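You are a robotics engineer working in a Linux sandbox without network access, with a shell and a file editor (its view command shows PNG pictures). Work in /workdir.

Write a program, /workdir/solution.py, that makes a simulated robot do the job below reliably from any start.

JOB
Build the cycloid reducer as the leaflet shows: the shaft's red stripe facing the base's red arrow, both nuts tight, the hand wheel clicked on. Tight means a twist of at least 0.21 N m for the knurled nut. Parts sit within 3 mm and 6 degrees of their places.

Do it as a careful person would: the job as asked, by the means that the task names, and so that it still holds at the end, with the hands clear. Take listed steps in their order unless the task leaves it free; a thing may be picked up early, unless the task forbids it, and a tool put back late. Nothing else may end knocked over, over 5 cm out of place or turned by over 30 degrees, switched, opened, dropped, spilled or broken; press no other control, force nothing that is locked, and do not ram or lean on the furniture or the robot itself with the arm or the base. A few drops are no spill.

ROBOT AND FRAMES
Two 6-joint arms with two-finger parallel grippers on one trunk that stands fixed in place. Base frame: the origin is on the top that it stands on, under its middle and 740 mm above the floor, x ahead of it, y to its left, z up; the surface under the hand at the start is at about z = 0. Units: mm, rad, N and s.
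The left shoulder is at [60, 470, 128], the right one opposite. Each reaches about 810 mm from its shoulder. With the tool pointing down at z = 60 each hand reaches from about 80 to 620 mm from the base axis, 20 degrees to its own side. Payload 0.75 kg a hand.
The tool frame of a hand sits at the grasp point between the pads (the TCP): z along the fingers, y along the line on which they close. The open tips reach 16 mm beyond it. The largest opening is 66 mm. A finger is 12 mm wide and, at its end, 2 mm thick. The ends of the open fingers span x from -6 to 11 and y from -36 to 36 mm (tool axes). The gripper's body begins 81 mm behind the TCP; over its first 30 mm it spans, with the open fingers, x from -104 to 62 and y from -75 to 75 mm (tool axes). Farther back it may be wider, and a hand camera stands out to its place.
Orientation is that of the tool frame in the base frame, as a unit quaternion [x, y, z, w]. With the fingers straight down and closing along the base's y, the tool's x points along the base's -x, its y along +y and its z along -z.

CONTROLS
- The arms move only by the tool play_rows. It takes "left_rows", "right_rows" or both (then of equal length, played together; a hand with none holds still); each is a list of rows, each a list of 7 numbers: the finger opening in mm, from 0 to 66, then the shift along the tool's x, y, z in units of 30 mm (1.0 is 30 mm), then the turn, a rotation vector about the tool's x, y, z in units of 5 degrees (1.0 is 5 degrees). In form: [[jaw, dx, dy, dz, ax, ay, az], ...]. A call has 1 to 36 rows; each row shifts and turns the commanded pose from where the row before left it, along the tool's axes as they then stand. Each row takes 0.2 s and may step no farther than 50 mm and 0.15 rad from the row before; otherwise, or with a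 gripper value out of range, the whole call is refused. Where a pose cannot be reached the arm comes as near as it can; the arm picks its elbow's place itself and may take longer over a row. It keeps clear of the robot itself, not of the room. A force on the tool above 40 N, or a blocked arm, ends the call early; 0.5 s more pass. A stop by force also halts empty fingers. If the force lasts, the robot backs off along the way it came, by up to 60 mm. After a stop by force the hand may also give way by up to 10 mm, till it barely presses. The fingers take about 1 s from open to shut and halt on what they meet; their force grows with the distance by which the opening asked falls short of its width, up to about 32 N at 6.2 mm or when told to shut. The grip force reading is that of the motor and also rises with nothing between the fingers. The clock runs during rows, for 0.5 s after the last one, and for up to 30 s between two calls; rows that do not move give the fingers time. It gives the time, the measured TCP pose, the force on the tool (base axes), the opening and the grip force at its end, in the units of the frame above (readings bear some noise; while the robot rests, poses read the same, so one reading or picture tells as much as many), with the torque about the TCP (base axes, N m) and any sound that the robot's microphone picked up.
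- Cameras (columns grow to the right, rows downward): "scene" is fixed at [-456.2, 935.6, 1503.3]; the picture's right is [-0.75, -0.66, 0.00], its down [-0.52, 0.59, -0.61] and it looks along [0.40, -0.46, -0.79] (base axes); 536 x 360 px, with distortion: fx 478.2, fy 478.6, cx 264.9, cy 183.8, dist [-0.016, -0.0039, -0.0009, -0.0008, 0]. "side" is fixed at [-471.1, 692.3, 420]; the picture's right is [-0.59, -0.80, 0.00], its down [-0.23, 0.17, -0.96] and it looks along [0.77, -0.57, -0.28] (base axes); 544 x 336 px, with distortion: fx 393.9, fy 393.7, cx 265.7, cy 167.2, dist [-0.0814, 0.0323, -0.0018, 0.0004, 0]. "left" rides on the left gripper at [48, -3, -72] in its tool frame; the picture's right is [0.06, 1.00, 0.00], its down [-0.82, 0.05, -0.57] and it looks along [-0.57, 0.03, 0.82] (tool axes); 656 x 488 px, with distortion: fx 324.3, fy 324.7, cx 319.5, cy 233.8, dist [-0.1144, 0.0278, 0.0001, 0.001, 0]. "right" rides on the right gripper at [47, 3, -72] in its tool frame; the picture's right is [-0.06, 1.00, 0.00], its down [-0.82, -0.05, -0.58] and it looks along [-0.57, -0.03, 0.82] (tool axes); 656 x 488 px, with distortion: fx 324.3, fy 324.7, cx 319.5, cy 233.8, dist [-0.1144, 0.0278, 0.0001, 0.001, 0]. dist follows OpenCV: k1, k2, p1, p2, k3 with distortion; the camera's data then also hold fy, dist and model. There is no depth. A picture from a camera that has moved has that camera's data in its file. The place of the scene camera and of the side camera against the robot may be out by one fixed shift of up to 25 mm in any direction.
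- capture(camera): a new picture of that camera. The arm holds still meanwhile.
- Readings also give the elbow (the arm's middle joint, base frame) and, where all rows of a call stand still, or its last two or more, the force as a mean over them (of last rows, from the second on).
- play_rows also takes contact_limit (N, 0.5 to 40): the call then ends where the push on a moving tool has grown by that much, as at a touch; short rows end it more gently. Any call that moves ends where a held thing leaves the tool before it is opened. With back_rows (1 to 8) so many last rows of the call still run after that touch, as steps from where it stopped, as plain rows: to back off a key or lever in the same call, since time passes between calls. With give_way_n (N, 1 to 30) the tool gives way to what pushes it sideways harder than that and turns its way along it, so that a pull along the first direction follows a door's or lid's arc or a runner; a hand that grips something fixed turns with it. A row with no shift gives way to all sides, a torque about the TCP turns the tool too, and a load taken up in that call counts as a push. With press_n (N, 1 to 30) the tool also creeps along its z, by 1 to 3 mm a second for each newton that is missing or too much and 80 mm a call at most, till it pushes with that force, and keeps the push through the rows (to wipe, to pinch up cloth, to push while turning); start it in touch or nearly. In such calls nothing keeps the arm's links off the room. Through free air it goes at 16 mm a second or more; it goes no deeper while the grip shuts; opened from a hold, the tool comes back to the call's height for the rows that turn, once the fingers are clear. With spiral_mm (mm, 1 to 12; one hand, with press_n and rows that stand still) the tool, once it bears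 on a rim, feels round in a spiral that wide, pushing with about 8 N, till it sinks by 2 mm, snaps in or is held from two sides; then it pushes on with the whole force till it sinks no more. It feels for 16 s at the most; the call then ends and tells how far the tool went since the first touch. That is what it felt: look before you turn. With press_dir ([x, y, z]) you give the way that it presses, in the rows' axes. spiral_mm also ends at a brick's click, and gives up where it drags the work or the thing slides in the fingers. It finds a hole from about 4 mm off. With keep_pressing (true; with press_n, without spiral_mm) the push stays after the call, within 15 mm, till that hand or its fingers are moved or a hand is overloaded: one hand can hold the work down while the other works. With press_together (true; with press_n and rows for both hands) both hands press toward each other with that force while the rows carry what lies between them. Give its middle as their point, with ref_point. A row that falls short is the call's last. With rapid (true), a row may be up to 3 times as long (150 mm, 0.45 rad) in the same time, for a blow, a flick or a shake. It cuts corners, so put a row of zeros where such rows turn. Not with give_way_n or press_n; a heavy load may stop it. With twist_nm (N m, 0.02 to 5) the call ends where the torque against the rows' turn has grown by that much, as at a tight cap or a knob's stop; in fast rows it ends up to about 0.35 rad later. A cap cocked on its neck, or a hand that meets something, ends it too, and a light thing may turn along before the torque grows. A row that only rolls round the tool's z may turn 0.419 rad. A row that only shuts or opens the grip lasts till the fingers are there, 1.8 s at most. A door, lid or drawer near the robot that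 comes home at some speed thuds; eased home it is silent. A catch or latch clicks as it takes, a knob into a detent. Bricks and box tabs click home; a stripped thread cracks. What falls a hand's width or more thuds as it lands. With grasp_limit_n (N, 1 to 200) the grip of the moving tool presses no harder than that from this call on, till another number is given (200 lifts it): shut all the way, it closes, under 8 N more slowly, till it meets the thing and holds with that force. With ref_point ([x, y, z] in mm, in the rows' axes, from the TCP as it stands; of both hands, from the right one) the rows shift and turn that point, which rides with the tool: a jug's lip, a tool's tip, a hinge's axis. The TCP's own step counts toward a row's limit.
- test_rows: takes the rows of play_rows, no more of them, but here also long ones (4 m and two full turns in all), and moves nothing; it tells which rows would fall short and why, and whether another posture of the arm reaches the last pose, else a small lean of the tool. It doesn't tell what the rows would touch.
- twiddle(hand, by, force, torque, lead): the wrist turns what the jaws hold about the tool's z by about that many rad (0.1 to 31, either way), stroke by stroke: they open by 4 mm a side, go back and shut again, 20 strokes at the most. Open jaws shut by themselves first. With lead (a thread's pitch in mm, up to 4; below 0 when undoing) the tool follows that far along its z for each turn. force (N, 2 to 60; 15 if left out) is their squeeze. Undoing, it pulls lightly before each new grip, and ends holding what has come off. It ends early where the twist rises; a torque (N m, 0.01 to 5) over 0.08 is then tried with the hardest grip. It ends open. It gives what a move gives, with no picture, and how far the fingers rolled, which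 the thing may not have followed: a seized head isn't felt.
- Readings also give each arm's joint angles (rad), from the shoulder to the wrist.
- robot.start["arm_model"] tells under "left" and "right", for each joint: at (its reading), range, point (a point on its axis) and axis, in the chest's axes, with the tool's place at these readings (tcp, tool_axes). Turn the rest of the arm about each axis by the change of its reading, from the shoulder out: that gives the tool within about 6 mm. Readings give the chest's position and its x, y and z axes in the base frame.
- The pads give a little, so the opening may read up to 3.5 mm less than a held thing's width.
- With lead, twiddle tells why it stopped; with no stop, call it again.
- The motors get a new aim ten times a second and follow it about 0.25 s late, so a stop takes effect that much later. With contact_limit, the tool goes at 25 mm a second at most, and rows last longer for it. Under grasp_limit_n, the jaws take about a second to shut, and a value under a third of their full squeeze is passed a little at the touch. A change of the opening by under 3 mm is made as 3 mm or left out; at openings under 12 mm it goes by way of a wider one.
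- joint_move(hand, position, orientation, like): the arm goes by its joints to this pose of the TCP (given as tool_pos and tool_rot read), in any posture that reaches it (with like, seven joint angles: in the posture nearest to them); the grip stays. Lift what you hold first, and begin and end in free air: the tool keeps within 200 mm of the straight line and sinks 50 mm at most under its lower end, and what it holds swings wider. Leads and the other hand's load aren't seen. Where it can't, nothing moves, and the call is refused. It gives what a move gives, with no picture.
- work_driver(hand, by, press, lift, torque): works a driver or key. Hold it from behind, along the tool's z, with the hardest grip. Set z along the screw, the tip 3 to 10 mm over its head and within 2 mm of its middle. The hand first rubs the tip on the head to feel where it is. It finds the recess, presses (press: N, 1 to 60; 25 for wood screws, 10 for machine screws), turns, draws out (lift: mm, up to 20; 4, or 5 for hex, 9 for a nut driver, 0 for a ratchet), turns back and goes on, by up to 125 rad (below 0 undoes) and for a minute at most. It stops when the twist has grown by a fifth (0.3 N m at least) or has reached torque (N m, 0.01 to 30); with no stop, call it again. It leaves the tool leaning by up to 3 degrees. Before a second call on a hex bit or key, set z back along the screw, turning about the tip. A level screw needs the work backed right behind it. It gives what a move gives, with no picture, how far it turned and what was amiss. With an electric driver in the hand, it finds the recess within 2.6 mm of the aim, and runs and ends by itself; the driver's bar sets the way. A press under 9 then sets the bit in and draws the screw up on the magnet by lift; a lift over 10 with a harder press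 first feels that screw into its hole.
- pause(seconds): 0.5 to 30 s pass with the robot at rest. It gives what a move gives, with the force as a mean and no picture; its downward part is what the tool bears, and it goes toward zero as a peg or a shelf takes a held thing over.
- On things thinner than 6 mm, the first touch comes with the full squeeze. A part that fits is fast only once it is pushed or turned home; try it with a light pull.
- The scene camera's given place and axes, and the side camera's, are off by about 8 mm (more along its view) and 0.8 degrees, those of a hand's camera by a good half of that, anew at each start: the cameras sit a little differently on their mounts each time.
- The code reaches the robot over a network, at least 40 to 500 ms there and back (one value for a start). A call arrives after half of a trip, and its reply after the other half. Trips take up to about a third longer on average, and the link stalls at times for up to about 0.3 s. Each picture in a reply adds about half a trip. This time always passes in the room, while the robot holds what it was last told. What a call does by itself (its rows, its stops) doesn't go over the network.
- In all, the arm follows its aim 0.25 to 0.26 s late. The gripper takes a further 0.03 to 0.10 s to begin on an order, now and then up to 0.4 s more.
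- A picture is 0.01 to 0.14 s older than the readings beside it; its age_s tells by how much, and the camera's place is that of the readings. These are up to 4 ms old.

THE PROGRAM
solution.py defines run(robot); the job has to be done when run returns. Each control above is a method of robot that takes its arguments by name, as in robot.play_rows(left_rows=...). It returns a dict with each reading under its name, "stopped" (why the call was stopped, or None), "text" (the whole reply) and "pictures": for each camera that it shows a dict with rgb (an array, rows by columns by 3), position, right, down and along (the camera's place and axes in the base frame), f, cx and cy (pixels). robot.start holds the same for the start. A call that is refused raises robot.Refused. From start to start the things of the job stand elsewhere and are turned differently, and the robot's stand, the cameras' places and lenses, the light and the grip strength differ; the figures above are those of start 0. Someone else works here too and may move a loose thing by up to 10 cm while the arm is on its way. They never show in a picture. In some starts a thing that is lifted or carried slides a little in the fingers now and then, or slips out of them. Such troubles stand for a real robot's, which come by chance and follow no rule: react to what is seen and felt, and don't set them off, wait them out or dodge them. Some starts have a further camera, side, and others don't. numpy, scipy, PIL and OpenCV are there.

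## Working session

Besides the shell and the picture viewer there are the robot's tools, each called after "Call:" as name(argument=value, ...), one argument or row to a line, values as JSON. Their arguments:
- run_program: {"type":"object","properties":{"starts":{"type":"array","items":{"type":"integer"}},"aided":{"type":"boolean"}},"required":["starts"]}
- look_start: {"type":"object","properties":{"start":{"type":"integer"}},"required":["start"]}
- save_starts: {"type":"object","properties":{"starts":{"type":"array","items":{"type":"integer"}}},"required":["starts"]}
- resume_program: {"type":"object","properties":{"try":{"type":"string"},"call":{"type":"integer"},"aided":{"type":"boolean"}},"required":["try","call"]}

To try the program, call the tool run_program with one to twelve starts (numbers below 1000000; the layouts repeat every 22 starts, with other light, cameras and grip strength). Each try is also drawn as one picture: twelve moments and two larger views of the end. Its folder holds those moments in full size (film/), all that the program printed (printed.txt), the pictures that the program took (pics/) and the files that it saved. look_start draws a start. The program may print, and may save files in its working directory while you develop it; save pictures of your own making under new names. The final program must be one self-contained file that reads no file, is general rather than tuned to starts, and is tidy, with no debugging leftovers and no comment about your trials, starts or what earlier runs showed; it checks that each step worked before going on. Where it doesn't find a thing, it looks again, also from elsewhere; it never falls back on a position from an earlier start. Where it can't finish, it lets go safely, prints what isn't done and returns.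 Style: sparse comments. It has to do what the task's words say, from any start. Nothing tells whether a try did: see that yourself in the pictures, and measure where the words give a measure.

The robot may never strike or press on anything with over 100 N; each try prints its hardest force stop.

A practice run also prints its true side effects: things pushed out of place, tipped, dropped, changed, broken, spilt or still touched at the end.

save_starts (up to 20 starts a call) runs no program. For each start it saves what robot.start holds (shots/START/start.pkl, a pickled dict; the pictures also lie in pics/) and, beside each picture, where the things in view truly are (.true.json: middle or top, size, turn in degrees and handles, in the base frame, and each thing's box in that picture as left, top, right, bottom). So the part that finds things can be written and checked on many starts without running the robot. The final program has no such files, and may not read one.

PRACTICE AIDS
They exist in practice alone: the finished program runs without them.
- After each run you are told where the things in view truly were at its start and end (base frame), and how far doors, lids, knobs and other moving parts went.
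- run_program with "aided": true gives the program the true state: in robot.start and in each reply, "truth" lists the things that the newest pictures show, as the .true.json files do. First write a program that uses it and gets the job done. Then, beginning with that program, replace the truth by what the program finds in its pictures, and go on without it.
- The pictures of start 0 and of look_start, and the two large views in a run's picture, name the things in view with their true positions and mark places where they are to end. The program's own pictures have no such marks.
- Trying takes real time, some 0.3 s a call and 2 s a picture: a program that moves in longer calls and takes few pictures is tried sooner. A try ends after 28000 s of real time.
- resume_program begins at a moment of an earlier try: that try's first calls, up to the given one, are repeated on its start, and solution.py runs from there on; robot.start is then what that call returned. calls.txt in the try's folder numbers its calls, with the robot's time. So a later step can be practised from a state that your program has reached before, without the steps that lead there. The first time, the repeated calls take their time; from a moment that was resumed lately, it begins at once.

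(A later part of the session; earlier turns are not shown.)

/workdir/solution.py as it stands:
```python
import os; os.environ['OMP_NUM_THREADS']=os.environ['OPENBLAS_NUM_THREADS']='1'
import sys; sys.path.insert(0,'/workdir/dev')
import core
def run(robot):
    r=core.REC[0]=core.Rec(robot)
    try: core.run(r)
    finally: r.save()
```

```bash
cd /workdir; python dev/build.py solution.py; cp solution.py tmp/final031.py; wc solution.py; sed -n 1,420p solution.py
```

```text
unused local edges eye
2052 lines; longest 136 over 130: 6
 2051 12612 99291 solution.py
"""Builds the cycloid reducer with two arms, guided by the hand cameras. Units: mm, N; angles as named."""
import itertools
import math

import cv2
import numpy as np
from scipy import ndimage
from scipy.optimize import least_squares, linear_sum_assignment
from scipy.spatial.transform import Rotation

norm = np.linalg.norm


class Trouble(Exception):
    """A step did not work."""


# ---------------------------------------------------------------- geometry

def ry(a):
    c, s = math.cos(a), math.sin(a)
    return np.array([[c, 0, s], [0, 1, 0], [-s, 0, c]])


def rz(a):
    c, s = math.cos(a), math.sin(a)
    return np.array([[c, -s, 0], [s, c, 0], [0, 0, 1]])


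def rotation(vector):
    return cv2.Rodrigues(np.asarray(vector, float))[0]


def rotvec(R):
    return Rotation.from_matrix(R).as_rotvec()


def frame(p=(0, 0, 0), R=np.eye(3)):
    T = np.eye(4)
    T[:3, :3], T[:3, 3] = R, p
    return T


def inv(T):
    return frame(-T[:3, :3].T @ T[:3, 3], T[:3, :3].T)


def apply(T, X):
    return np.asarray(X, float) @ T[:3, :3].T + T[:3, 3]


def twist(x):
    """The pose for a shift in mm and a rotation vector in degrees."""
    return frame(x[:3], rotation(np.radians(x[3:6])))


def untwist(T):
    return np.r_[T[:3, 3], np.degrees(rotvec(T[:3, :3]))]


def shifted(T, x=0.0, y=0.0, z=0.0):
    return frame((x, y, z)) @ T


def heading(T):
    return math.atan2(T[1, 0], T[0, 0])


def levelled(T, z=0.0):
    return frame((T[0, 3], T[1, 3], z), rz(heading(T)))


def azimuth(v):
    return math.atan2(v[1], v[0])


def tipped(v, angle):
    """The rotation that swings a downward axis toward the level direction v."""
    return rotation(np.array([v[1], -v[0], 0]) * angle / max(math.hypot(v[0], v[1]), 1e-9))


def wrap(a, period=2 * math.pi):
    return (a + period / 2) % period - period / 2


def polar(r, a):
    return np.array([r * math.cos(a), r * math.sin(a)])


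def downward(yaw, tilt=0.0):
    """Tool axes with the fingers down, tipped by `tilt` toward `yaw`; the camera is on the far side from `yaw`."""
    return rz(yaw) @ ry(math.pi - tilt)


def between(A, B, step=30.0, turn=0.11):
    """Poses along the straight way from A (left out) to B."""
    spin = rotvec(A[:3, :3].T @ B[:3, :3])
    way = B[:3, 3] - A[:3, 3]
    n = int(max(norm(way) / step, norm(spin) / turn)) + 1
    return [frame(A[:3, 3] + way * i / n, A[:3, :3] @ rotation(spin * i / n)) for i in range(1, n + 1)]


# ---------------------------------------------------------------- edge models
# An edge row holds a point, its tangent, a point on the inner side, and +1/-1 if that side is the brighter/darker one.
# A solid row is an upright cylinder: x, y, radius, bottom, top.

NO_EDGES = np.zeros((0, 10))


def ring(r, z, at=(0, 0), n=24, bright=0):
    a = (np.arange(n) + 0.5) * 2 * np.pi / n
    fixed = np.tile([at[0], at[1], z, bright], (n, 1))
    return np.c_[at[0] + r * np.cos(a), at[1] + r * np.sin(a), np.full(n, z), -np.sin(a), np.cos(a), 0 * a, fixed]


def line(a, b, inside, n=10, bright=0):
    a, b = np.array(a, float), np.array(b, float)
    t = (np.arange(n) + 0.5) / n
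    return np.c_[a + t[:, None] * (b - a), np.tile(np.r_[(b - a) / norm(b - a), inside, bright], (n, 1))]


def outline(corners, z, n):
    P = np.c_[corners, np.full(len(corners), z)]
    return np.vstack([line(a, b, P.mean(0), n) for a, b in zip(P, np.roll(P, -1, axis=0))])


def flanks(solid, eye):
    x, y, r, z0, z1 = solid
    far = math.hypot(eye[0] - x, eye[1] - y)
    if far < 1.5 * r:
        return NO_EDGES
    toward, half = math.atan2(eye[1] - y, eye[0] - x), math.acos(r / far)
    sides = [polar(r, toward + s * half) + (x, y) for s in (-1, 1)]
    n = int(np.clip((z1 - z0) / 3, 1, 10))
    return np.vstack([line((*p, z0), (*p, z1), (x, y, (z0 + z1) / 2), n) for p in sides])


def unhidden(X, eye, solids):
    """Which points have a free line of sight to the eye."""
    D = eye - X
    rise = np.where(abs(D[:, 2:]) < 1e-6, 1e-6, D[:, 2:])
    ta, tb = (solids[:, 3] + 0.05 - X[:, 2:]) / rise, (solids[:, 4] - 0.05 - X[:, 2:]) / rise
    t0, t1 = np.clip(np.minimum(ta, tb), 0, 1), np.clip(np.maximum(ta, tb), 0, 1)
    rel = solids[None, :, :2] - X[:, None, :2]
    t = np.clip((rel * D[:, None, :2]).sum(2) / np.maximum((D[:, :2] ** 2).sum(1), 1e-9)[:, None], t0, t1)
    miss = norm(rel - t[:, :, None] * D[:, None, :2], axis=2)
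    return ~((t1 > t0) & (miss < solids[:, 2] - 0.3)).any(1)


def carried(E, T):
    return np.c_[apply(T, E[:, :3]), E[:, 3:6] @ T[:3, :3].T, apply(T, E[:, 6:9]), E[:, 9]]


class Shape:
    """A body of upright cylinders. `turned` ones show rims and flanks, `plain` ones only hide what is behind."""

    def __init__(self, turned=(), marks=(), plain=()):
        self.turned = np.array(turned, float).reshape(-1, 5)
        self.plain = np.array(plain, float).reshape(-1, 5)
        self.solids = np.vstack([self.turned, self.plain])
        self.marks = np.vstack([NO_EDGES, *marks])
        rims = [ring(r, z, (x, y), int(16 + 1.2 * r)) for x, y, r, z0, z1 in self.turned for z in (z0, z1)]
        self.fixed = np.vstack([self.marks, *rims])

    def edges(self, eye):
        E = np.vstack([self.fixed, *(flanks(solid, eye) for solid in self.turned)])
        return E[unhidden(E[:, :3], eye, self.solids)]

    def plus(self, other, T):
        """This shape with another one standing upright at T."""
        def moved(solids):
            foot = apply(T, solids[:, [0, 1, 3]])
            return np.c_[foot[:, :2], solids[:, 2], foot[:, 2], solids[:, 4] + T[2, 3]]
        return type(self)(np.vstack([self.turned, moved(other.turned)]), [self.marks, carried(other.marks, T)],
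                          np.vstack([self.plain, moved(other.plain)]))


class Posed:
    """A shape at the pose T in another frame."""

    def __init__(self, shape, T):
        self.shape, self.T = shape, T

    def edges(self, eye):
        return carried(self.shape.edges(apply(inv(self.T), eye)), self.T)


class Fingers:
    """The outline of both fingers in the tool frame."""
    CORNERS = np.array([(12.81, 10.97, -5), (7.77, 0.19, 19.92), (8.33, -0.06, 15.96), (-1.2, -0.1, 15.99),
                        (-19.02, 4.87, -32.97)])

    def __init__(self, gap):
        self.sides = [(self.CORNERS + (0, gap / 2, 0)) * (1, s, 1) for s in (-1, 1)]
        lines = []
        for back, front, a, b, inner in self.sides:
            inside = (a + back + inner) / 3
            lines += [line(0.95 * front + 0.05 * back, back, inside, 30, -1),
                      line(0.85 * a + 0.15 * b, 0.9 * b + 0.1 * a, inside, 10, -1),
                      line(0.97 * b + 0.03 * inner, inner, inside, 30, -1)]
        self.lines = np.vstack(lines)

    def edges(self, eye):
        return self.lines


# ---------------------------------------------------------------- pictures

class Lens:
    def __init__(self, picture):
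        self.f = np.array([picture["f"], picture.get("fy", picture["f"])])
        self.c = np.array([picture["cx"], picture["cy"]])
        self.dist = np.array(picture.get("dist", np.zeros(5)), float)
        h, w = picture["rgb"].shape[:2]
        K = np.array([[self.f[0], 0, self.c[0]], [0, self.f[1], self.c[1]], [0, 0, 1]])
        pixels = np.dstack(np.meshgrid(np.arange(w), np.arange(h))).reshape(-1, 1, 2).astype(np.float32)
        flat = cv2.undistortPointsIter(pixels, K, self.dist, None, None, (cv2.TERM_CRITERIA_COUNT, 12, 0))
        self.rays = np.dstack([flat.reshape(h, w, 2), np.ones((h, w), np.float32)])

    def project(self, X):
        z = np.maximum(X[:, 2], 1)
        x, y = X[:, 0] / z, X[:, 1] / z
        k1, k2, p1, p2, k3 = self.dist
        r2 = np.minimum(x * x + y * y, 2.5)
        g = 1 + r2 * (k1 + r2 * (k2 + r2 * k3))
        return np.c_[x * g + 2 * p1 * x * y + p2 * (r2 + 2 * x * x),
                     y * g + p1 * (r2 + 2 * y * y) + 2 * p2 * x * y] * self.f + self.c


def camera_pose(picture):
    u, _, v = np.linalg.svd(np.array([picture["right"], picture["down"], picture["along"]]).T)
    return frame(picture["position"], u @ v)


class Fit:
    """A shape's pose as found in a picture; `score` is the share of its edges that are there."""

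    def __init__(self, pose, x, score=0.0, count=0, information=None):
        self.pose, self.x, self.score, self.count, self.information = pose, x, score, count, information


class View:
    """A hand camera's picture. `tool` and `camera` are the best guesses of where they truly were."""

    def __init__(self, arm, picture):
        self.arm, self.lens, self.rgb, self.gap, self.q = arm, arm.lens, picture["rgb"], arm.gap, arm.q
        self.soft = cv2.GaussianBlur(np.sqrt(self.rgb.astype(np.float32) + 4), (0, 0), 0.7)
        self.hidden = np.zeros(self.rgb.shape[:2], np.uint8)
        self.tints, self.plate = None, np.zeros(self.hidden.shape, bool)

    @property
    def tool(self):
        return self.arm.true_pose(self.q)

    @property
    def camera(self):
        return self.tool @ self.arm.mount

    def pixels(self, X):
        return self.lens.project(apply(inv(self.camera), X))

    def brightness(self, X):
        """The picture's mean at points given in the camera's frame."""
        uv = self.lens.project(X)[None].astype(np.float32)
        return cv2.remap(self.soft, uv, None, cv2.INTER_LINEAR, borderMode=cv2.BORDER_REPLICATE).mean()

    def hide_fingers(self):
        for corners in Fingers(self.gap).sides:
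            back, front, a, b, inner = apply(inv(self.arm.mount), corners)
            covered = True
            for p, q in ((back, front), (a, b), (b, inner)):
                normal = np.cross(p, q)
                normal *= np.sign(normal @ (back + a + inner)) / norm(normal)
                covered = covered & (self.lens.rays @ normal.astype(np.float32) > -0.011)
            self.hidden[covered] = 1
        return self

    def silhouette(self, solids, T):
        mask = np.zeros_like(self.hidden)
        for x, y, r, z0, z1 in solids:
            X = apply(inv(self.camera) @ T, np.vstack([ring(r, z, (x, y))[:, :3] for z in (z0, z1)]))
            if X[:, 2].min() > 5:
                hull = cv2.convexHull(np.round(np.clip(self.lens.project(X), -2000, 2000) * 8).astype(np.int32))
                cv2.fillConvexPoly(mask, hull, 1, shift=3)
        return mask

    def hide(self, solids, T):
        self.hidden |= cv2.dilate(self.silhouette(solids, T), np.ones((7, 7), np.uint8))

    def shows(self, uv, margin=3):
        h, w = self.hidden.shape
        i = np.clip(np.round(uv), 0, (w - 1, h - 1)).astype(int)
        inside = (uv > margin).all(1) & (uv < (w - 1 - margin, h - 1 - margin)).all(1)
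        return inside & (self.hidden[i[:, 1], i[:, 0]] == 0)

    def match(self, E, T, reach):
        """For each model edge in sight: the picture's edge near it, the normal and a weight."""
        X = apply(T, E[:, :3])
        uv = self.lens.project(X)
        ok = self.shows(uv) & (X[:, 2] > 20)
        E, uv = E[ok], uv[ok]
        if len(E) < 8:
            return None
        along = self.lens.project(apply(T, E[:, :3] + 0.2 * E[:, 3:6])) - uv
        along /= np.maximum(norm(along, axis=1), 1e-9)[:, None]
        out = np.c_[along[:, 1], -along[:, 0]]
        out *= np.where(((uv - self.lens.project(apply(T, E[:, 6:9]))) * out).sum(1) < 0, -1, 1)[:, None]
        steps = np.arange(-reach - 1.5, reach + 1.51, 0.5)
        profile = 0
        for k in (-1, 0, 1):
            P = (uv[:, None] + steps[None, :, None] * out[:, None] + k * along[:, None]).astype(np.float32)
            profile = profile + cv2.remap(self.soft, P, None, cv2.INTER_LINEAR, borderMode=cv2.BORDER_REPLICATE) / 3
        slope, steps = profile[:, 2:] - profile[:, :-2], steps[1:-1]
        light = slope.mean(2)
        colour = norm(slope - light[..., None], axis=2)
        m = np.where(E[:, 9:] == 0, np.sqrt(light ** 2 + 2 * colour ** 2), np.maximum(-light * E[:, 9:], 0))
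        peak = (m[:, 1:-1] >= m[:, :-2]) & (m[:, 1:-1] > m[:, 2:])
        merit = np.where(peak, m[:, 1:-1], 0) * np.exp(-0.5 * (steps[1:-1] / (0.7 * reach)) ** 2)
        i, j = np.arange(len(E)), merit.argmax(1) + 1
        a, b, c = m[i, j - 1], m[i, j], m[i, j + 1]
        weight = np.where(merit.max(1) > 0, np.clip((b - 0.08) / 0.3, 0, 1), 0)
        offset = np.where(weight > 0, steps[j] + 0.25 * (a - c) / np.minimum(a - 2 * b + c, -1e-6), 0)
        return E[:, :3], uv + offset[:, None] * out, out, weight

    def fit(self, shape, guess, spread, reaches=(6, 4, 3, 2, 2), start=None):
        """Lays a shape's edges on the picture's. `spread` is how far the guess may be off along and about its axes."""
        spread = np.array(spread, float)
        free = np.flatnonzero(spread)
        prior = 1 / spread[free] ** 2
        x = np.zeros(6) if start is None else np.array(start, float)
        seen_from = inv(self.camera) @ guess
        for reach in reaches:
            T = seen_from @ twist(x)
            found = self.match(shape.edges(inv(T)[:3, 3]), T, reach)
            if found is None:
                return Fit(guess, x)
            X, uv, out, weight = found
            tries = [x, *(x + 0.01 * np.eye(6)[free])]
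            r, *others = [((self.lens.project(apply(seen_from @ twist(y), X)) - uv) * out).sum(1) for y in tries]
            J = (np.array(others) - r).T / 0.01
            step = np.zeros(len(free))
            for i in range(6):
                W = weight / (1 + ((r + J @ step) / max(0.6, 0.5 * reach * 0.8 ** i)) ** 2) ** 2
                step = -np.linalg.solve((J.T * W) @ J + np.diag(prior), (J.T * W) @ r + prior * x[free])
            x[free] += step
        good = (weight > 0.3) & (abs(r + J @ step) < 0.8)
        return Fit(guess @ twist(x), x, good.mean(), len(good), (J.T * W) @ J)

    def search(self, shape, guess, spread, starts, enough, reaches=(10, 7, 4, 3, 2, 2)):
        """The best fit from several starting points."""
        best = Fit(guess, np.zeros(6))
        for start in starts:
            fit = self.fit(shape, guess, spread, reaches, start)
            if fit.score * min(1, fit.count / 40) > best.score * min(1, best.count / 40):
                best = fit
            if best.score > enough:
                break
        return best


# ---------------------------------------------------------------- the kit
# The base's frame: the origin lies on the table under the bearing seat, x runs along the studs, the arrow is at -y.

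PINS = [polar(50, k * math.pi / 4) for k in range(8)]
STUDS = [np.array([-80.0, 0]), np.array([80.0, 0])]
PLATE = [(99.7, 66), (-99.7, 66), (-99.7, -77.8), (99.7, -77.8)]
THROW = 3.0
CAM = (0, -THROW)


class BaseShape(Shape):
    def edges(self, eye):
        sides = []
        for a, b in zip(PLATE, PLATE[1:] + PLATE[:1]):
            faces_eye = (b[0] - a[0]) * (eye[1] - a[1]) < (b[1] - a[1]) * (eye[0] - a[0])
            z = 5.3 if faces_eye else 13.6
            sides.append(line((*a, z), (*b, z), (0, 0, z), 30))
        E = np.vstack(sides)
        return np.vstack([super().edges(eye), E[unhidden(E[:, :3], eye, self.solids)]])


def bare_base():
    marks = [ring(21, 18.8, n=48, bright=1), ring(15.25, 18.8, n=40, bright=-1)]
    marks += [line((0, -57, 13.6), (x, -70, 13.6), (0, -66, 13.6), 8) for x in (-7.1, 7.1)]
    marks += [ring(3.35, 88, at, 14) for at in STUDS]
    plain = [(*at, 4, 13.6, 88) for at in STUDS]
    for at in PINS:
        marks += [ring(4, 48.2, at, 14, 1), ring(6.15, 32, at, 16, 1)]
        plain += [(*at, 4, 32, 48.2), (*at, 6.15, 13.6, 32)]
    return BaseShape(marks=marks, plain=plain)


def lobes(z, n=112):
    """The disc's cycloid outline, with a valley toward +x."""
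    t = (np.arange(n) + 0.5) * 2 * np.pi / n
    path = 50 * np.exp(1j * t) - THROW * np.exp(8j * t)
    along = 50j * np.exp(1j * t) - 8j * THROW * np.exp(8j * t)
    along /= abs(along)
    path += 7.6j * along
    return np.c_[path.real, path.imag, np.full(n, z), along.real, along.imag, 0 * t, np.tile((0, 0, z, 0), (n, 1))]


class Kind:
    """A sort of part, upright with its foot at z = 0.

    `share` of its picture has its colour, around the height `middle`; it waits at the height `level`. The fingers
    close on `width` with their tips at the height `grip`. `symmetry` counts its equal turns, 0 for a round one.
    After a fall it is looked for with its axis leaning by `leans` (degrees), each a quarter roll on from the last.
    """

    def __init__(self, name, shape, colour, share, middle, height, radius, width=0, grip=0, count=1, symmetry=0, level=0,
                 leans=()):
        self.name, self.shape, self.colour, self.share, self.middle = name, shape, colour, share, middle
        self.height, self.radius, self.width, self.grip = height, radius, width, grip
        self.count, self.symmetry, self.level, self.leans = count, symmetry, level, leans
        self.whole = shape if name in ("bar", "disc") else Shape(shape.solids, [shape.marks])
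        self.hull = np.vstack([ring(r, z, (x, y), 12)[:, :3] for x, y, r, *ends in shape.solids for z in ends])

    def laid(self, R):
        """The pose on the table with these axes and the middle over the origin."""
```

```bash
cd /workdir; sed -n 420,900p solution.py
```

```text
        """The pose on the table with these axes and the middle over the origin."""
        T = frame(R=R) @ frame((0, 0, -self.middle))
        return shifted(T, z=-apply(T, self.hull)[:, 2].min())


EITHER_END, ANY_WAY = (30, 60, 90), (30, 60, 90, 120, 150, 179)
BEARING = Kind("bearing", Shape([(0, 0, 15, 1, 17)], [ring(6.15, 17), ring(8.8, 18), ring(12.6, 18, n=32)]),
               "blue", 0.15, middle=18, height=18, radius=15, width=30, grip=9, leans=EITHER_END)
POINTER = outline([(0, -4.55), (2.95, 3.1), (-2.95, 3.1)], 88, 10)
SHAFT_END = Shape(marks=[POINTER, ring(6, 86.8, n=20)], plain=[(0, 0, 6, 70, 86.8)])
SHAFT_CAM = Shape(marks=[ring(19, 19, n=48), ring(10, 42.4, n=28, bright=1)], plain=[(0, 0, 10, 19, 42.4), (0, 0, 6, 43, 88)])
SHAFT_MARKS = np.array([(0, -18, 19.1), (1.5, -15.5, 19.1), (-1.5, -15.5, 19.1), (0, -16.5, 19.1), (0, 1, 88), (0, -1.5, 88),
                        (0, -6.1, 55), (0, -6.1, 65), (0, -6.1, 75)])
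SHAFT = Kind("shaft", Shape([(0, 0, 6, 43.4, 86.8)],
                            [ring(19, 19, CAM, 48), ring(10, 42.4, CAM, 28, 1),
                             outline([(0, -21.2), (4.6, -13.9), (-4.6, -13.9)], 19, 6), POINTER],
                            [(0, 0, 6, 0, 17), (*CAM, 19, 17, 19), (*CAM, 10, 19, 42.4)]),
             "steel", 0.4, middle=21, height=88, radius=19, width=12, grip=62, symmetry=1, leans=(100.6, 103.2, 100.6, 98.2))
ROLLER = Kind("roller", Shape([(0, 0, 7, 1, 17)], [ring(4.25, 17, n=16)]),
              "yellow", 0.5, middle=11, height=18, radius=7, width=14, grip=5, count=8, leans=EITHER_END)
BUSH = Kind("bush", Shape([(0, 0, 14, 0.5, 23.5)], [ring(10.4, 22.7, n=28)]),
            "white", 0.2, middle=23, height=24, radius=14, width=28, grip=11, leans=EITHER_END)
DISC = Kind("disc", Shape([(0, 0, 19.6, 9.6, 23)], [lobes(9.5), ring(13.6, 24, n=32)], [(0, 0, 40.5, 0.5, 9.5)]),
            "red", 0.7, middle=7, height=24, radius=46, width=39, grip=13, symmetry=7)
TUBE = Kind("tube", Shape([(0, 0, 9, 0.7, 47.3)], [ring(4.35, 47.3, n=16)]),
            "blue", 0.7, middle=27, height=48, radius=9, width=18, grip=33, count=2, leans=EITHER_END)
BAR = Kind("bar", Shape(marks=[outline([(94, 18), (-94, 18), (-94, -18), (94, -18)], 10, 24), ring(9.5, 10, n=32),
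                               *(ring(4.5, 10, at, 20) for at in STUDS)],
                        plain=[(x, 0, 18, 0, 10) for x in range(-76, 77, 19)]),
           "grey", 0.7, middle=5, height=10, radius=96, width=36, grip=2.5, symmetry=2, level=12)
GUIDE = Kind("guide", Shape([(0, 0, 9.1, 0.7, 10), (0, 0, 14, 10.3, 21.3)], [ring(6.3, 21.3, n=20)]),
             "yellow", 0.6, middle=16, height=22, radius=14, width=28, grip=13.5, leans=ANY_WAY)
NUT = Kind("nut", Shape([(0, 0, 13.8, 5, 15.7)], [ring(3.95, 16.2, n=16)], [(0, 0, 7.5, 0, 5)]),
           "dark", 0.5, middle=12, height=17, radius=14, width=28, grip=6, count=2, leans=ANY_WAY)
WHEEL = Kind("wheel", Shape([(0, 0, 10.8, 0.5, 16.5), (0, 0, 19.05, 16.5, 25.1)], [ring(16.1, 28.3, n=36)]),
             "green", 0.6, middle=22, height=29, radius=19, width=38, grip=15, leans=ANY_WAY)
STAND = Kind("stand", Shape(marks=[outline([(30.2, 18.3), (-30.2, 18.3), (-30.2, -18.3), (30.2, -18.3)], 21, 14), ring(6, 21)],
                            plain=[(x, y, 11, 0, 21) for x in (-20, 0, 20) for y in (-8, 8)]),
             "white", 0.6, middle=19, height=22, radius=36, symmetry=2)
REST = Kind("bar's rest", Shape(plain=[(x, 0, 25, 0, 20 if abs(x) == 48 else 12) for x in range(-48, 49, 16)]),
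            "white", 0, middle=12, height=20, radius=75, count=0)
KINDS = (BEARING, SHAFT, ROLLER, BUSH, DISC, TUBE, BAR, GUIDE, NUT, WHEEL, STAND)


def columns(solids, T):
    """Posed solids as obstacles: columns on the table with x, y, radius and top."""
    foot, head, slant = apply(T, solids[:, [0, 1, 3]]), apply(T, solids[:, [0, 1, 4]]), norm(T[:2, 2])
    top = np.maximum(foot, head)[:, 2] + slant * solids[:, 2] + 1
    return np.vstack([np.c_[(head + t * (foot - head))[:, :2], solids[:, 2], top] for t in np.linspace(0, 1, 1 + int(4 * slant))])


class Part:
    """A loose thing on the table."""

    def __init__(self, kind, pose, merit=1.0):
        self.kind, self.pose, self.merit = kind, pose, merit
        self.checked, self.tried = False, []

    @property
    def at(self):
        return apply(self.pose, (0, 0, self.kind.middle))[:2]

    @property
    def lean(self):
        return math.degrees(math.acos(np.clip(self.pose[2, 2], -1, 1)))

    @property
    def astray(self):
        return self.lean > 6 or self.pose[2, 3] > self.kind.level + 5

    def failures(self, arm, axes):
        """The cost of the grasps much like this one that have failed."""
        return sum(30 for other, R in self.tried if other is arm and norm(R - axes) < 0.42)

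    def columns(self):
        return columns(self.kind.shape.solids, self.pose)


# ---------------------------------------------------------------- arms

OPEN = 66.0
STICKY = np.array([0, 0, 0.007, 0.004, 0, 0.003])
JOINT_RANGE = np.array([(-2.9, 2.9), (-1.5, 1.38), (0.45, 2.84), (-2.9, 2.9), (0.3, 2.14), (-2.98, 2.98)])


class Arm:
    """One arm. Poses given to it are true ones: it allows for its reading errors and for the joints' friction."""

    def __init__(self, robot, name):
        self.robot, self.name, self.side = robot, name, 1 if name == "left" else -1
        model = robot.start["arm_model"][name]
        points = np.array(model["point"])
        self.shoulder = points[1] + robot.start["chest position"]
        self.links = norm(np.diff([points[1], points[3], points[5], model["tcp"]], axis=0), axis=1)
        self.errors = np.zeros(10)
        self.drag = np.zeros((2, 6))
        self.snaps, self.near_sightings = 0, 0
        self.read(robot.start)
        self.aim, self.lost, self.jaw = self.q.copy(), True, min(OPEN, self.gap)
        picture = robot.start["pictures"][name]
        self.lens = Lens(picture)
        self.listed_mount = self.mount = inv(self.fk(self.q)) @ camera_pose(picture)
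        self.mount_fits = []
        self.check_mount(View(self, picture))

    def fk(self, q):
        upper = rz(q[0]) @ ry(q[1])
        fore = upper @ ry(q[2])
        hand = fore @ rz(q[3]) @ ry(q[4]) @ rz(q[5])
        return frame(self.shoulder + self.links @ [upper[:, 2], fore[:, 2], hand[:, 2]], hand)

    def ik(self, T):
        upper, fore, hand = self.links
        w = T[:3, 3] - hand * T[:3, 2] - self.shoulder
        elbow = math.acos(np.clip((w @ w - upper ** 2 - fore ** 2) / (2 * upper * fore), -1, 1))
        waist = math.atan2(w[1], w[0])
        shoulder = (math.atan2(math.hypot(w[0], w[1]), w[2])
                    - math.atan2(fore * math.sin(elbow), upper + fore * math.cos(elbow)))
        R = (rz(waist) @ ry(shoulder + elbow)).T @ T[:3, :3]
        return np.array([waist, shoulder, elbow, math.atan2(R[1, 2], R[0, 2]), math.acos(np.clip(R[2, 2], -1, 1)),
                         math.atan2(R[2, 1], -R[2, 0])])

    @staticmethod
    def load(q):
        """Roughly the weight that bears on each joint."""
        pitch = q[1] + q[2]
        hand = ry(pitch) @ rz(q[3]) @ ry(q[4])
        elbow = math.sin(pitch) + 0.25 * hand[0, 2]
        return np.array([0, elbow + 1.4 * math.sin(q[1]), elbow, -math.sin(pitch) * hand[1, 2], -hand[2, 0], 0])

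    def bend(self, q, errors=None):
        errors = self.errors if errors is None else errors
        return errors[:6] + np.r_[0, errors[6:], 0] * self.load(q)

    def true_pose(self, q, errors=None):
        return self.fk(q + self.bend(q, errors))

    def joints(self, T):
        q = self.ik(T)
        return q - self.bend(q - self.bend(q))

    def slack(self, T):
        """Radians by which the joints keep inside their ranges at this pose."""
        q = self.joints(T)
        return min((q - JOINT_RANGE[:, 0]).min(), (JOINT_RANGE[:, 1] - q).min())

    def read(self, reply):
        self.reply = reply
        self.snaps += any(sound in str(reply.get("heard")) for sound in ("snap", "click"))
        turn = Rotation.from_quat(reply[self.name + "_tool_rot"]).as_matrix()
        self.q = self.ik(frame(reply[self.name + "_tool_pos"], turn))
        self.gap = reply[self.name + "_finger_gap"]
        return reply

    @property
    def pose(self):
        return self.true_pose(self.q)

    @property
    def torque(self):
        """N m against a clockwise turn, seen from above."""
        return self.reply[self.name + "_wrist_torque"][2]

    def look(self):
        return View(self, self.robot.capture(camera=self.name)["pictures"][self.name])

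    def eased(self, T):
        """The pose, tipped outward about the TCP as far as the arm needs to reach it."""
        tip = tipped(T[:3, 3] - self.shoulder, 0.02)
        for _ in range(45):
            q = self.joints(T)
            if q[2] > JOINT_RANGE[2, 0] and q[4] < JOINT_RANGE[4, 1]:
                break
            T = frame(T[:3, 3], tip @ T[:3, :3])
        return T

    def arc(self, A, B):
        """Poses from A to B on a swing about the waist, the wrist rolling the way that its range allows."""
        def spun(T, waist, roll):
            return frame(self.shoulder, rz(waist)) @ frame(-self.shoulder) @ T @ frame(R=rz(roll))
        a, b = self.ik(A)[[0, 5]], self.ik(B)[[0, 5]]
        A0, B0 = spun(A, *-a), spun(B, *-b)
        spin = rotvec(A0[:3, :3].T @ B0[:3, :3])
        radius = max(norm(T[:2, 3] - self.shoulder[:2]) for T in (A, B))
        length = math.hypot(norm(B0[:3, 3] - A0[:3, 3]), radius * (b[0] - a[0]))
        n = int(max(length / 38, (norm(spin) + abs(b[0] - a[0] - b[1] + a[1])) / 0.125, abs(b[1] - a[1]) / 0.2)) + 1
        poses = []
        for t in np.r_[(np.arange(n) + 0.4) / n, 1 - 0.15 / n, 1]:
            T = frame(A0[:3, 3] + t * (B0[:3, 3] - A0[:3, 3]), A0[:3, :3] @ rotation(t * spin))
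            poses.append(self.eased(spun(T, *(a + t * (b - a)))))
        return poses

    def lag(self, q):
        """How far each joint trails its aim when it rises (first row) and when it falls."""
        weight = self.load(q)[1]
        middle = np.array([0, 13.4 * weight, 5.5, 0, 0, 0])
        half = np.array([3, 7 + 7 * abs(weight), 8, 2.5, 4, 3])
        return np.array([middle - half, middle + half]) / 1000 + self.drag

    def send(self, rows, **options):
        """Plays rows; False if they were cut short, which leaves the commanded pose unknown."""
        for i in range(0, len(rows), 36):
            part = [[float(v) for v in row] for row in rows[i:i + 36]]
            reply = self.read(self.robot.play_rows(**{self.name + "_rows": part}, **options))
            if reply["stopped"] or "out of reach" in reply["text"] or "press_n" in options:
                self.aim, self.lost = self.q - self.lag(self.q).mean(0), True
                return False
        return True

    def allowed(self, aim):
        """The aim, moved out of the space that the robot guards round this arm's foot."""
        T = self.fk(aim)
        out = (T[:3, 3] - self.shoulder)[:2]
        short = np.interp(T[2, 3], (15, 40), (116, 132)) / norm(out) - 1
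        return aim if short <= 0 else self.ik(shifted(T, *(short * out)))

    def play(self, aims, jaws=None, **options):
        rows, T = [], self.fk(self.aim)
        for aim, jaw in zip(map(self.allowed, aims), jaws or [self.jaw] * len(aims)):
            for step in between(T, self.fk(aim), 49, 0.145):
                d = untwist(inv(T) @ step)
                rows.append([jaw, *d[:3] / 30, *d[3:] / 5])
                T = step
            self.aim, self.jaw = aim, jaw
        return self.send(rows, **options)

    def roll(self, to, step, jaw, **options):
        """Sets the fingers, then turns the last joint alone."""
        if self.lost:
            self.resync()
        way = to - self.aim[5]
        n = int(abs(way) / step) + 1
        rows = [[jaw, 0, 0, 0, 0, 0, 0]] * (jaw != self.jaw) + [[jaw, 0, 0, 0, 0, 0, math.degrees(way / n) / 5]] * n
        self.aim, self.jaw = np.r_[self.aim[:5], to], jaw
        return self.send(rows, **options)

    def press(self, force, rows=3, **options):
        """Pushes straight down by feel."""
        self.send([[self.jaw, 0, 0, 0, 0, 0, 0]] * rows, press_n=force, press_dir=(-self.pose[2, :3]).tolist(), **options)

    def shove(self, rows):
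        """Drives straight down against what it touches, till the robot's force limit ends the move."""
        self.send([[self.jaw, *(-0.2 * self.pose[2, :3]), 0, 0, 0]] * rows)
        self.lost = True

    def resync(self):
        """Makes the commanded pose known again."""
        self.aim = self.q - self.lag(self.q).mean(0)
        T = self.fk(self.aim)
        try:
            self.read(self.robot.joint_move(hand=self.name, position=T[:3, 3].tolist(),
                                            orientation=Rotation.from_matrix(T[:3, :3]).as_quat().tolist()))
        except self.robot.Refused:
            self.aim = self.q.copy()
        self.lost = False

    def lead(self, goals):
        """Aims that pull the joints through these angles against their friction."""
        aims, at, trail = [], self.q, self.q - self.aim
        for q in goals:
            lag = self.lag(q)
            trail = np.where(q > at + 0.0008, lag[0], np.where(q < at - 0.0008, lag[1], np.clip(trail, *lag)))
            at = np.where(abs(q - at) > 0.0008, q, at)
            aims.append(at - trail)
        return aims

    def paced(self, goals):
        """More steps where the elbow is nearly straight: its speed there would read as a large force."""
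        path = [self.q]
        for q in goals:
            n = int(abs(q[2] - path[-1][2]) / (0.26 * math.sin(max(q[2] + path[-1][2], 0.4) / 4))) + 1
            path += list(np.linspace(path[-1], q, n + 1)[1:])
        return path[1:]

    def track(self, goals, jaw=None, jaw_after=0):
        """Moves through these joint angles and comes to rest; False if the move was cut short."""
        if self.lost:
            self.resync()
        aims, jaw_after = self.lead(self.paced(goals)), len(self.paced(goals[:jaw_after]))
        aims += [aims[-1], aims[-1], goals[-1] - self.lag(goals[-1]).mean(0)]
        return self.play(aims, [self.jaw if jaw is None or i < jaw_after else jaw for i in range(len(aims))])

    def follow(self, poses, jaw=None, jaw_after=0):
        return self.track([self.joints(T) for T in poses], jaw, jaw_after)

    def swung(self, q, point, z):
        """These joint angles with the shoulder turned so that a point of the tool is at the height z."""
        q = q.copy()
        for _ in range(2):
            at = apply(self.true_pose(q), point)
            q[1] += (at[2] - z) / norm(at[:2] - self.shoulder[:2])
        return q

    def dip(self, point, z):
        """Brings a point of the tool to a height by the shoulder alone; friction keeps the other joints exact."""
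        start = apply(self.pose, point)[2]
        return self.track([self.swung(self.q, point, h) for h in np.linspace(start, z, 2 + int(abs(start - z) / 3))[1:]])

    def settle(self, goal, point=(0, 0, 16), within=1.2, above=0.0, height=2.0, yaw=1.0, tries=3):
        """Corrects by the readings till a dip by `above` would put a point of the tool where `goal` has it."""
        target, wanted, fine = apply(goal, point), self.joints(goal), np.eye(6)[[0, 1, 4]]
        for leeway in 1 + 0.1 * np.arange(tries):
            landed = self.true_pose(self.swung(self.q, point, target[2]))
            high = apply(self.pose, point)[2] - target[2] - above
            turn = np.degrees(rotvec(landed[:3, :3] @ goal[:3, :3].T))
            if max(norm(apply(landed, point) - target) / within, abs(high) / height, norm(turn), abs(turn[2]) / yaw) < leeway:
                break
            q = np.where(abs(wanted - self.q) < STICKY, self.q, wanted)
            at = np.array([apply(self.true_pose(q + d), point) for d in (0, *fine / 1000)])
            q = self.swung(q + np.linalg.solve((at[1:] - at[0]).T, target - at[0]) @ fine / 1000, point, target[2] + above)
            if abs(q[1] - self.q[1]) * norm(target[:2] - self.shoulder[:2]) < height:
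                q[1] = self.q[1]
            error = q - self.q
            if not self.track([q]):
                return False
            self.drag[(error < 0).astype(int), np.arange(6)] += (abs(error) > 0.0008) * np.clip(0.5 * (self.q - q), -0.003, 0.003)
            self.drag = np.clip(self.drag, -0.012, 0.012)
        return True

    def glide(self, goal, step=8.0, jaw=None):
        return self.follow([self.eased(T) for T in between(self.pose, goal, step)], jaw)

    def grip(self, jaw, **options):
        return self.play([self.aim], [jaw], **options)

    def release(self, jaw, rise):
        """Stops pushing, opens and rises."""
        if self.lost:
            self.resync()
        slack = self.q - self.lag(self.q).mean(0)
        self.play([slack] * 3, [self.jaw, self.jaw, jaw])
        return self.glide(shifted(self.pose, z=rise), 10)

    def check_mount(self, view):
        """Refines where the camera sits by the fingers' outline."""
        fingers, camera = Fingers(view.gap), inv(self.mount)
        on, beside = (fingers.lines[:, :3] * (1 - inward) + fingers.lines[:, 6:9] * inward for inward in (0.25, -0.25))

        def contrast(shift):
            return view.brightness(apply(camera, beside + shift)) - view.brightness(apply(camera, on + shift))

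        shifts = itertools.product(range(-15, 16, 3), range(-18, 19, 2), range(-20, 21, 4))
        starts = [(*shift, 0, 0, 0) for shift in sorted(shifts, key=contrast, reverse=True)[:15]]
        fit = view.search(fingers, view.tool, (5, 3, 5, 0.3, 0.3, 0.3), starts, 0.9, (10, 6, 4, 3, 2))
        if fit.score > 0.8:
            self.mount_fits.append(untwist(inv(self.listed_mount) @ inv(fit.pose) @ view.camera))
            self.mount = self.listed_mount @ twist(np.median(self.mount_fits, axis=0))


# ---------------------------------------------------------------- finding things

def tints(view):
    """Per pixel, against the table's own colour: log green/red, log blue/green and log brightness."""
    if view.tints is None:
        r, g, b = np.moveaxis(2 * np.log(view.soft), 2, 0)
        tint = np.dstack([g - r, b - g, g])
        some = tint[::4, ::4][view.hidden[::4, ::4] == 0]
        teal = some[(some[:, 0] > 0.22) & (abs(some[:, 1]) < 0.3)]
        view.tints = tint - np.median(teal if len(teal) > 200 else some, axis=0)
    return view.tints


def foreign(view):
    """From -1 on the bare table to 1 on anything else."""
    tint = tints(view)
    return np.clip((np.hypot(tint[..., 0], tint[..., 1]) - 0.25) / 0.1, -1, 1).astype(np.float32)


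def plan_view(view, values, z, step=4):
    """A picture's values laid out on the level z, 0 where it shows nothing; and the places of the cells."""
    eye = view.camera[:3, 3]
    offsets = np.arange(-500, 501, step)
    grid = np.dstack([*np.meshgrid(eye[0] + offsets, eye[1] + offsets), np.full((len(offsets),) * 2, z)])
    X = apply(inv(view.camera), grid.reshape(-1, 3))
    uv = view.lens.project(X)
    shown = (view.shows(uv) & (X[:, 2] > 0.5 * norm(X[:, :2], axis=1))).reshape(grid.shape[:2])
    laid = cv2.remap(values, uv.reshape(*shown.shape, 2).astype(np.float32), None, cv2.INTER_LINEAR)
    return laid * shown, grid


def find_rectangle(view, values, length, width, z):
    """Where something of this size stands out best from the table around it: pose and merit up to 2."""
    laid, grid = plan_view(view, values, z)
    x, y = np.meshgrid(*[np.arange(-160, 161, 4)] * 2)
    best = (0, None)
    for yaw in np.radians(np.arange(0, 180, 5)):
        out = np.maximum(abs(x * math.cos(yaw) + y * math.sin(yaw)) - length / 2,
                         abs(y * math.cos(yaw) - x * math.sin(yaw)) - width / 2)
        inside, band = out < -2, (out > 6) & (out < 26)
        kernel = (inside / inside.sum() - band / band.sum()).astype(np.float32)
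        merit = cv2.filter2D(laid, -1, kernel, borderType=cv2.BORDER_CONSTANT)
        i = np.unravel_index(merit.argmax(), merit.shape)
        if merit[i] > best[0]:
            best = (merit[i], frame((*grid[i][:2], 0), rz(yaw)))
    return best[1], best[0]


def nearby(step):
    return [(x * step, y * step, 0, 0, 0, 0) for x, y in sorted(itertools.product((0, -1, 1), repeat=2), key=norm)]


def find_base(view, shape):
    """The base's fit in a picture, from no knowledge of its place; None if it isn't there."""
    middle, merit = find_rectangle(view, foreign(view), 200, 144, 10)
    if merit < 0.9:
        return None
    fits = []
    for turn in (0, math.pi):
        guess = middle @ frame(R=rz(turn)) @ frame((0, 6, 0))
        rough = view.search(shape, guess, (10, 10, 10, 2, 2, 4), nearby(6), 0.75)
        fits.append(view.fit(shape, rough.pose, (10, 10, 20, 5, 5, 4), (4, 3, 2, 2)))
    fit = max(fits, key=lambda f: f.score)
    return fit if fit.score > 0.6 and fit.count > 200 else None


class Sighting:
    """The base as one picture shows it, in the camera's frame."""

    def __init__(self, view, fit):
        self.arm, self.q, self.seen, self.score = view.arm, view.q, inv(view.camera) @ fit.pose, fit.score
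        doubt = np.linalg.inv(fit.information + 1e-4 * np.eye(6)) + np.diag([0.3, 0.3, 0.3, 0.1, 0.1, 0.1]) ** 2
        self.weight = np.linalg.cholesky(np.linalg.inv(doubt)).T

    def base(self, errors=None):
        return self.arm.true_pose(self.q, errors) @ self.arm.mount @ self.seen


def majority(sightings):
    """The largest group of sightings that roughly agree: one that shows only part of the base may have it turned round."""
    poses = [s.base(np.zeros(10)) for s in sightings]
    groups = [[s for s, B in zip(sightings, poses) if norm(untwist(inv(A) @ B) / np.repeat((120, 30), 3)) < 1] for A in poses]
    return max(groups, key=lambda group: sum(s.score for s in group))


def calibrate(arms, sightings):
    """Fits the arms' reading errors so that the sightings agree on one level base; returns its pose."""
    spread, sightings = np.radians([0.5, 0.6, 0.6, 2, 2.5, 2.5, 0.2, 0.2, 0.6, 0.6]), majority(sightings)
    first = sightings[0].base()

    def unpack(x):
        return ({arm: x[3 + 10 * i:13 + 10 * i] * spread for i, arm in enumerate(arms)},
                frame((first[0, 3] + x[0], first[1, 3] + x[1], 0), rz(heading(first) + x[2] / 50)))

    def misses(x):
        errors, base = unpack(x)
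        return np.concatenate([x[3:], *(s.weight @ untwist(inv(base) @ s.base(errors[s.arm])) for s in sightings)])

    errors, base = unpack(least_squares(misses, np.zeros(3 + 10 * len(arms)), loss="soft_l1", f_scale=2).x)
    for arm in arms:
        arm.errors = errors[arm]
    return base


def colour_masks(view):
    u, v, light = np.moveaxis(tints(view), 2, 0)
    red = (u < -0.9) & (v > -0.3)
    grey = (u < -0.24) & (abs(v) < 0.22) & ~red
    plate = view.plate & grey
    if plate.any():
        plate &= light < np.median(light[plate]) + 0.35
    grey, table = grey & ~plate, plate | (np.hypot(u, v) < 0.25)
    masks = dict(red=red, yellow=(v < -0.25) & (u < -0.05), green=(v < -0.25) & (u >= -0.05), blue=(v > 0.2) & ~red,
                 grey=grey, dark=grey & (light < 0.25), white=grey & (light > 0.1), steel=grey | red, table=table)
    return {name: mask & (view.hidden == 0) for name, mask in masks.items()}


def seeds(view, mask, kind, z):
    """Places where a patch of a part's colour and size lies at the height z."""
    if kind is BAR:
        middle, merit = find_rectangle(view, np.where(view.plate, 2.0 * mask - 1, foreign(view)).astype(np.float32), 188, 40, 20)
        return [middle[:2, 3]] if merit > 0.9 else []
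    laid, grid = plan_view(view, mask.astype(np.float32), z, 2.5)
    size = kind.radius / 2.5
    dense = cv2.GaussianBlur(laid, (0, 0), 0.7 * size)
    if kind is TUBE:
        labels, count = ndimage.label(dense > 0.3)
        return [grid[labels == i][:, :2].mean(0) for i in range(1, count + 1)]
    merit = dense - cv2.GaussianBlur(laid, (0, 0), 1.5 * size)
    return grid[(merit == ndimage.maximum_filter(merit, int(size) * 2 + 1)) & (merit > 0.22 * kind.share)][:, :2]
```

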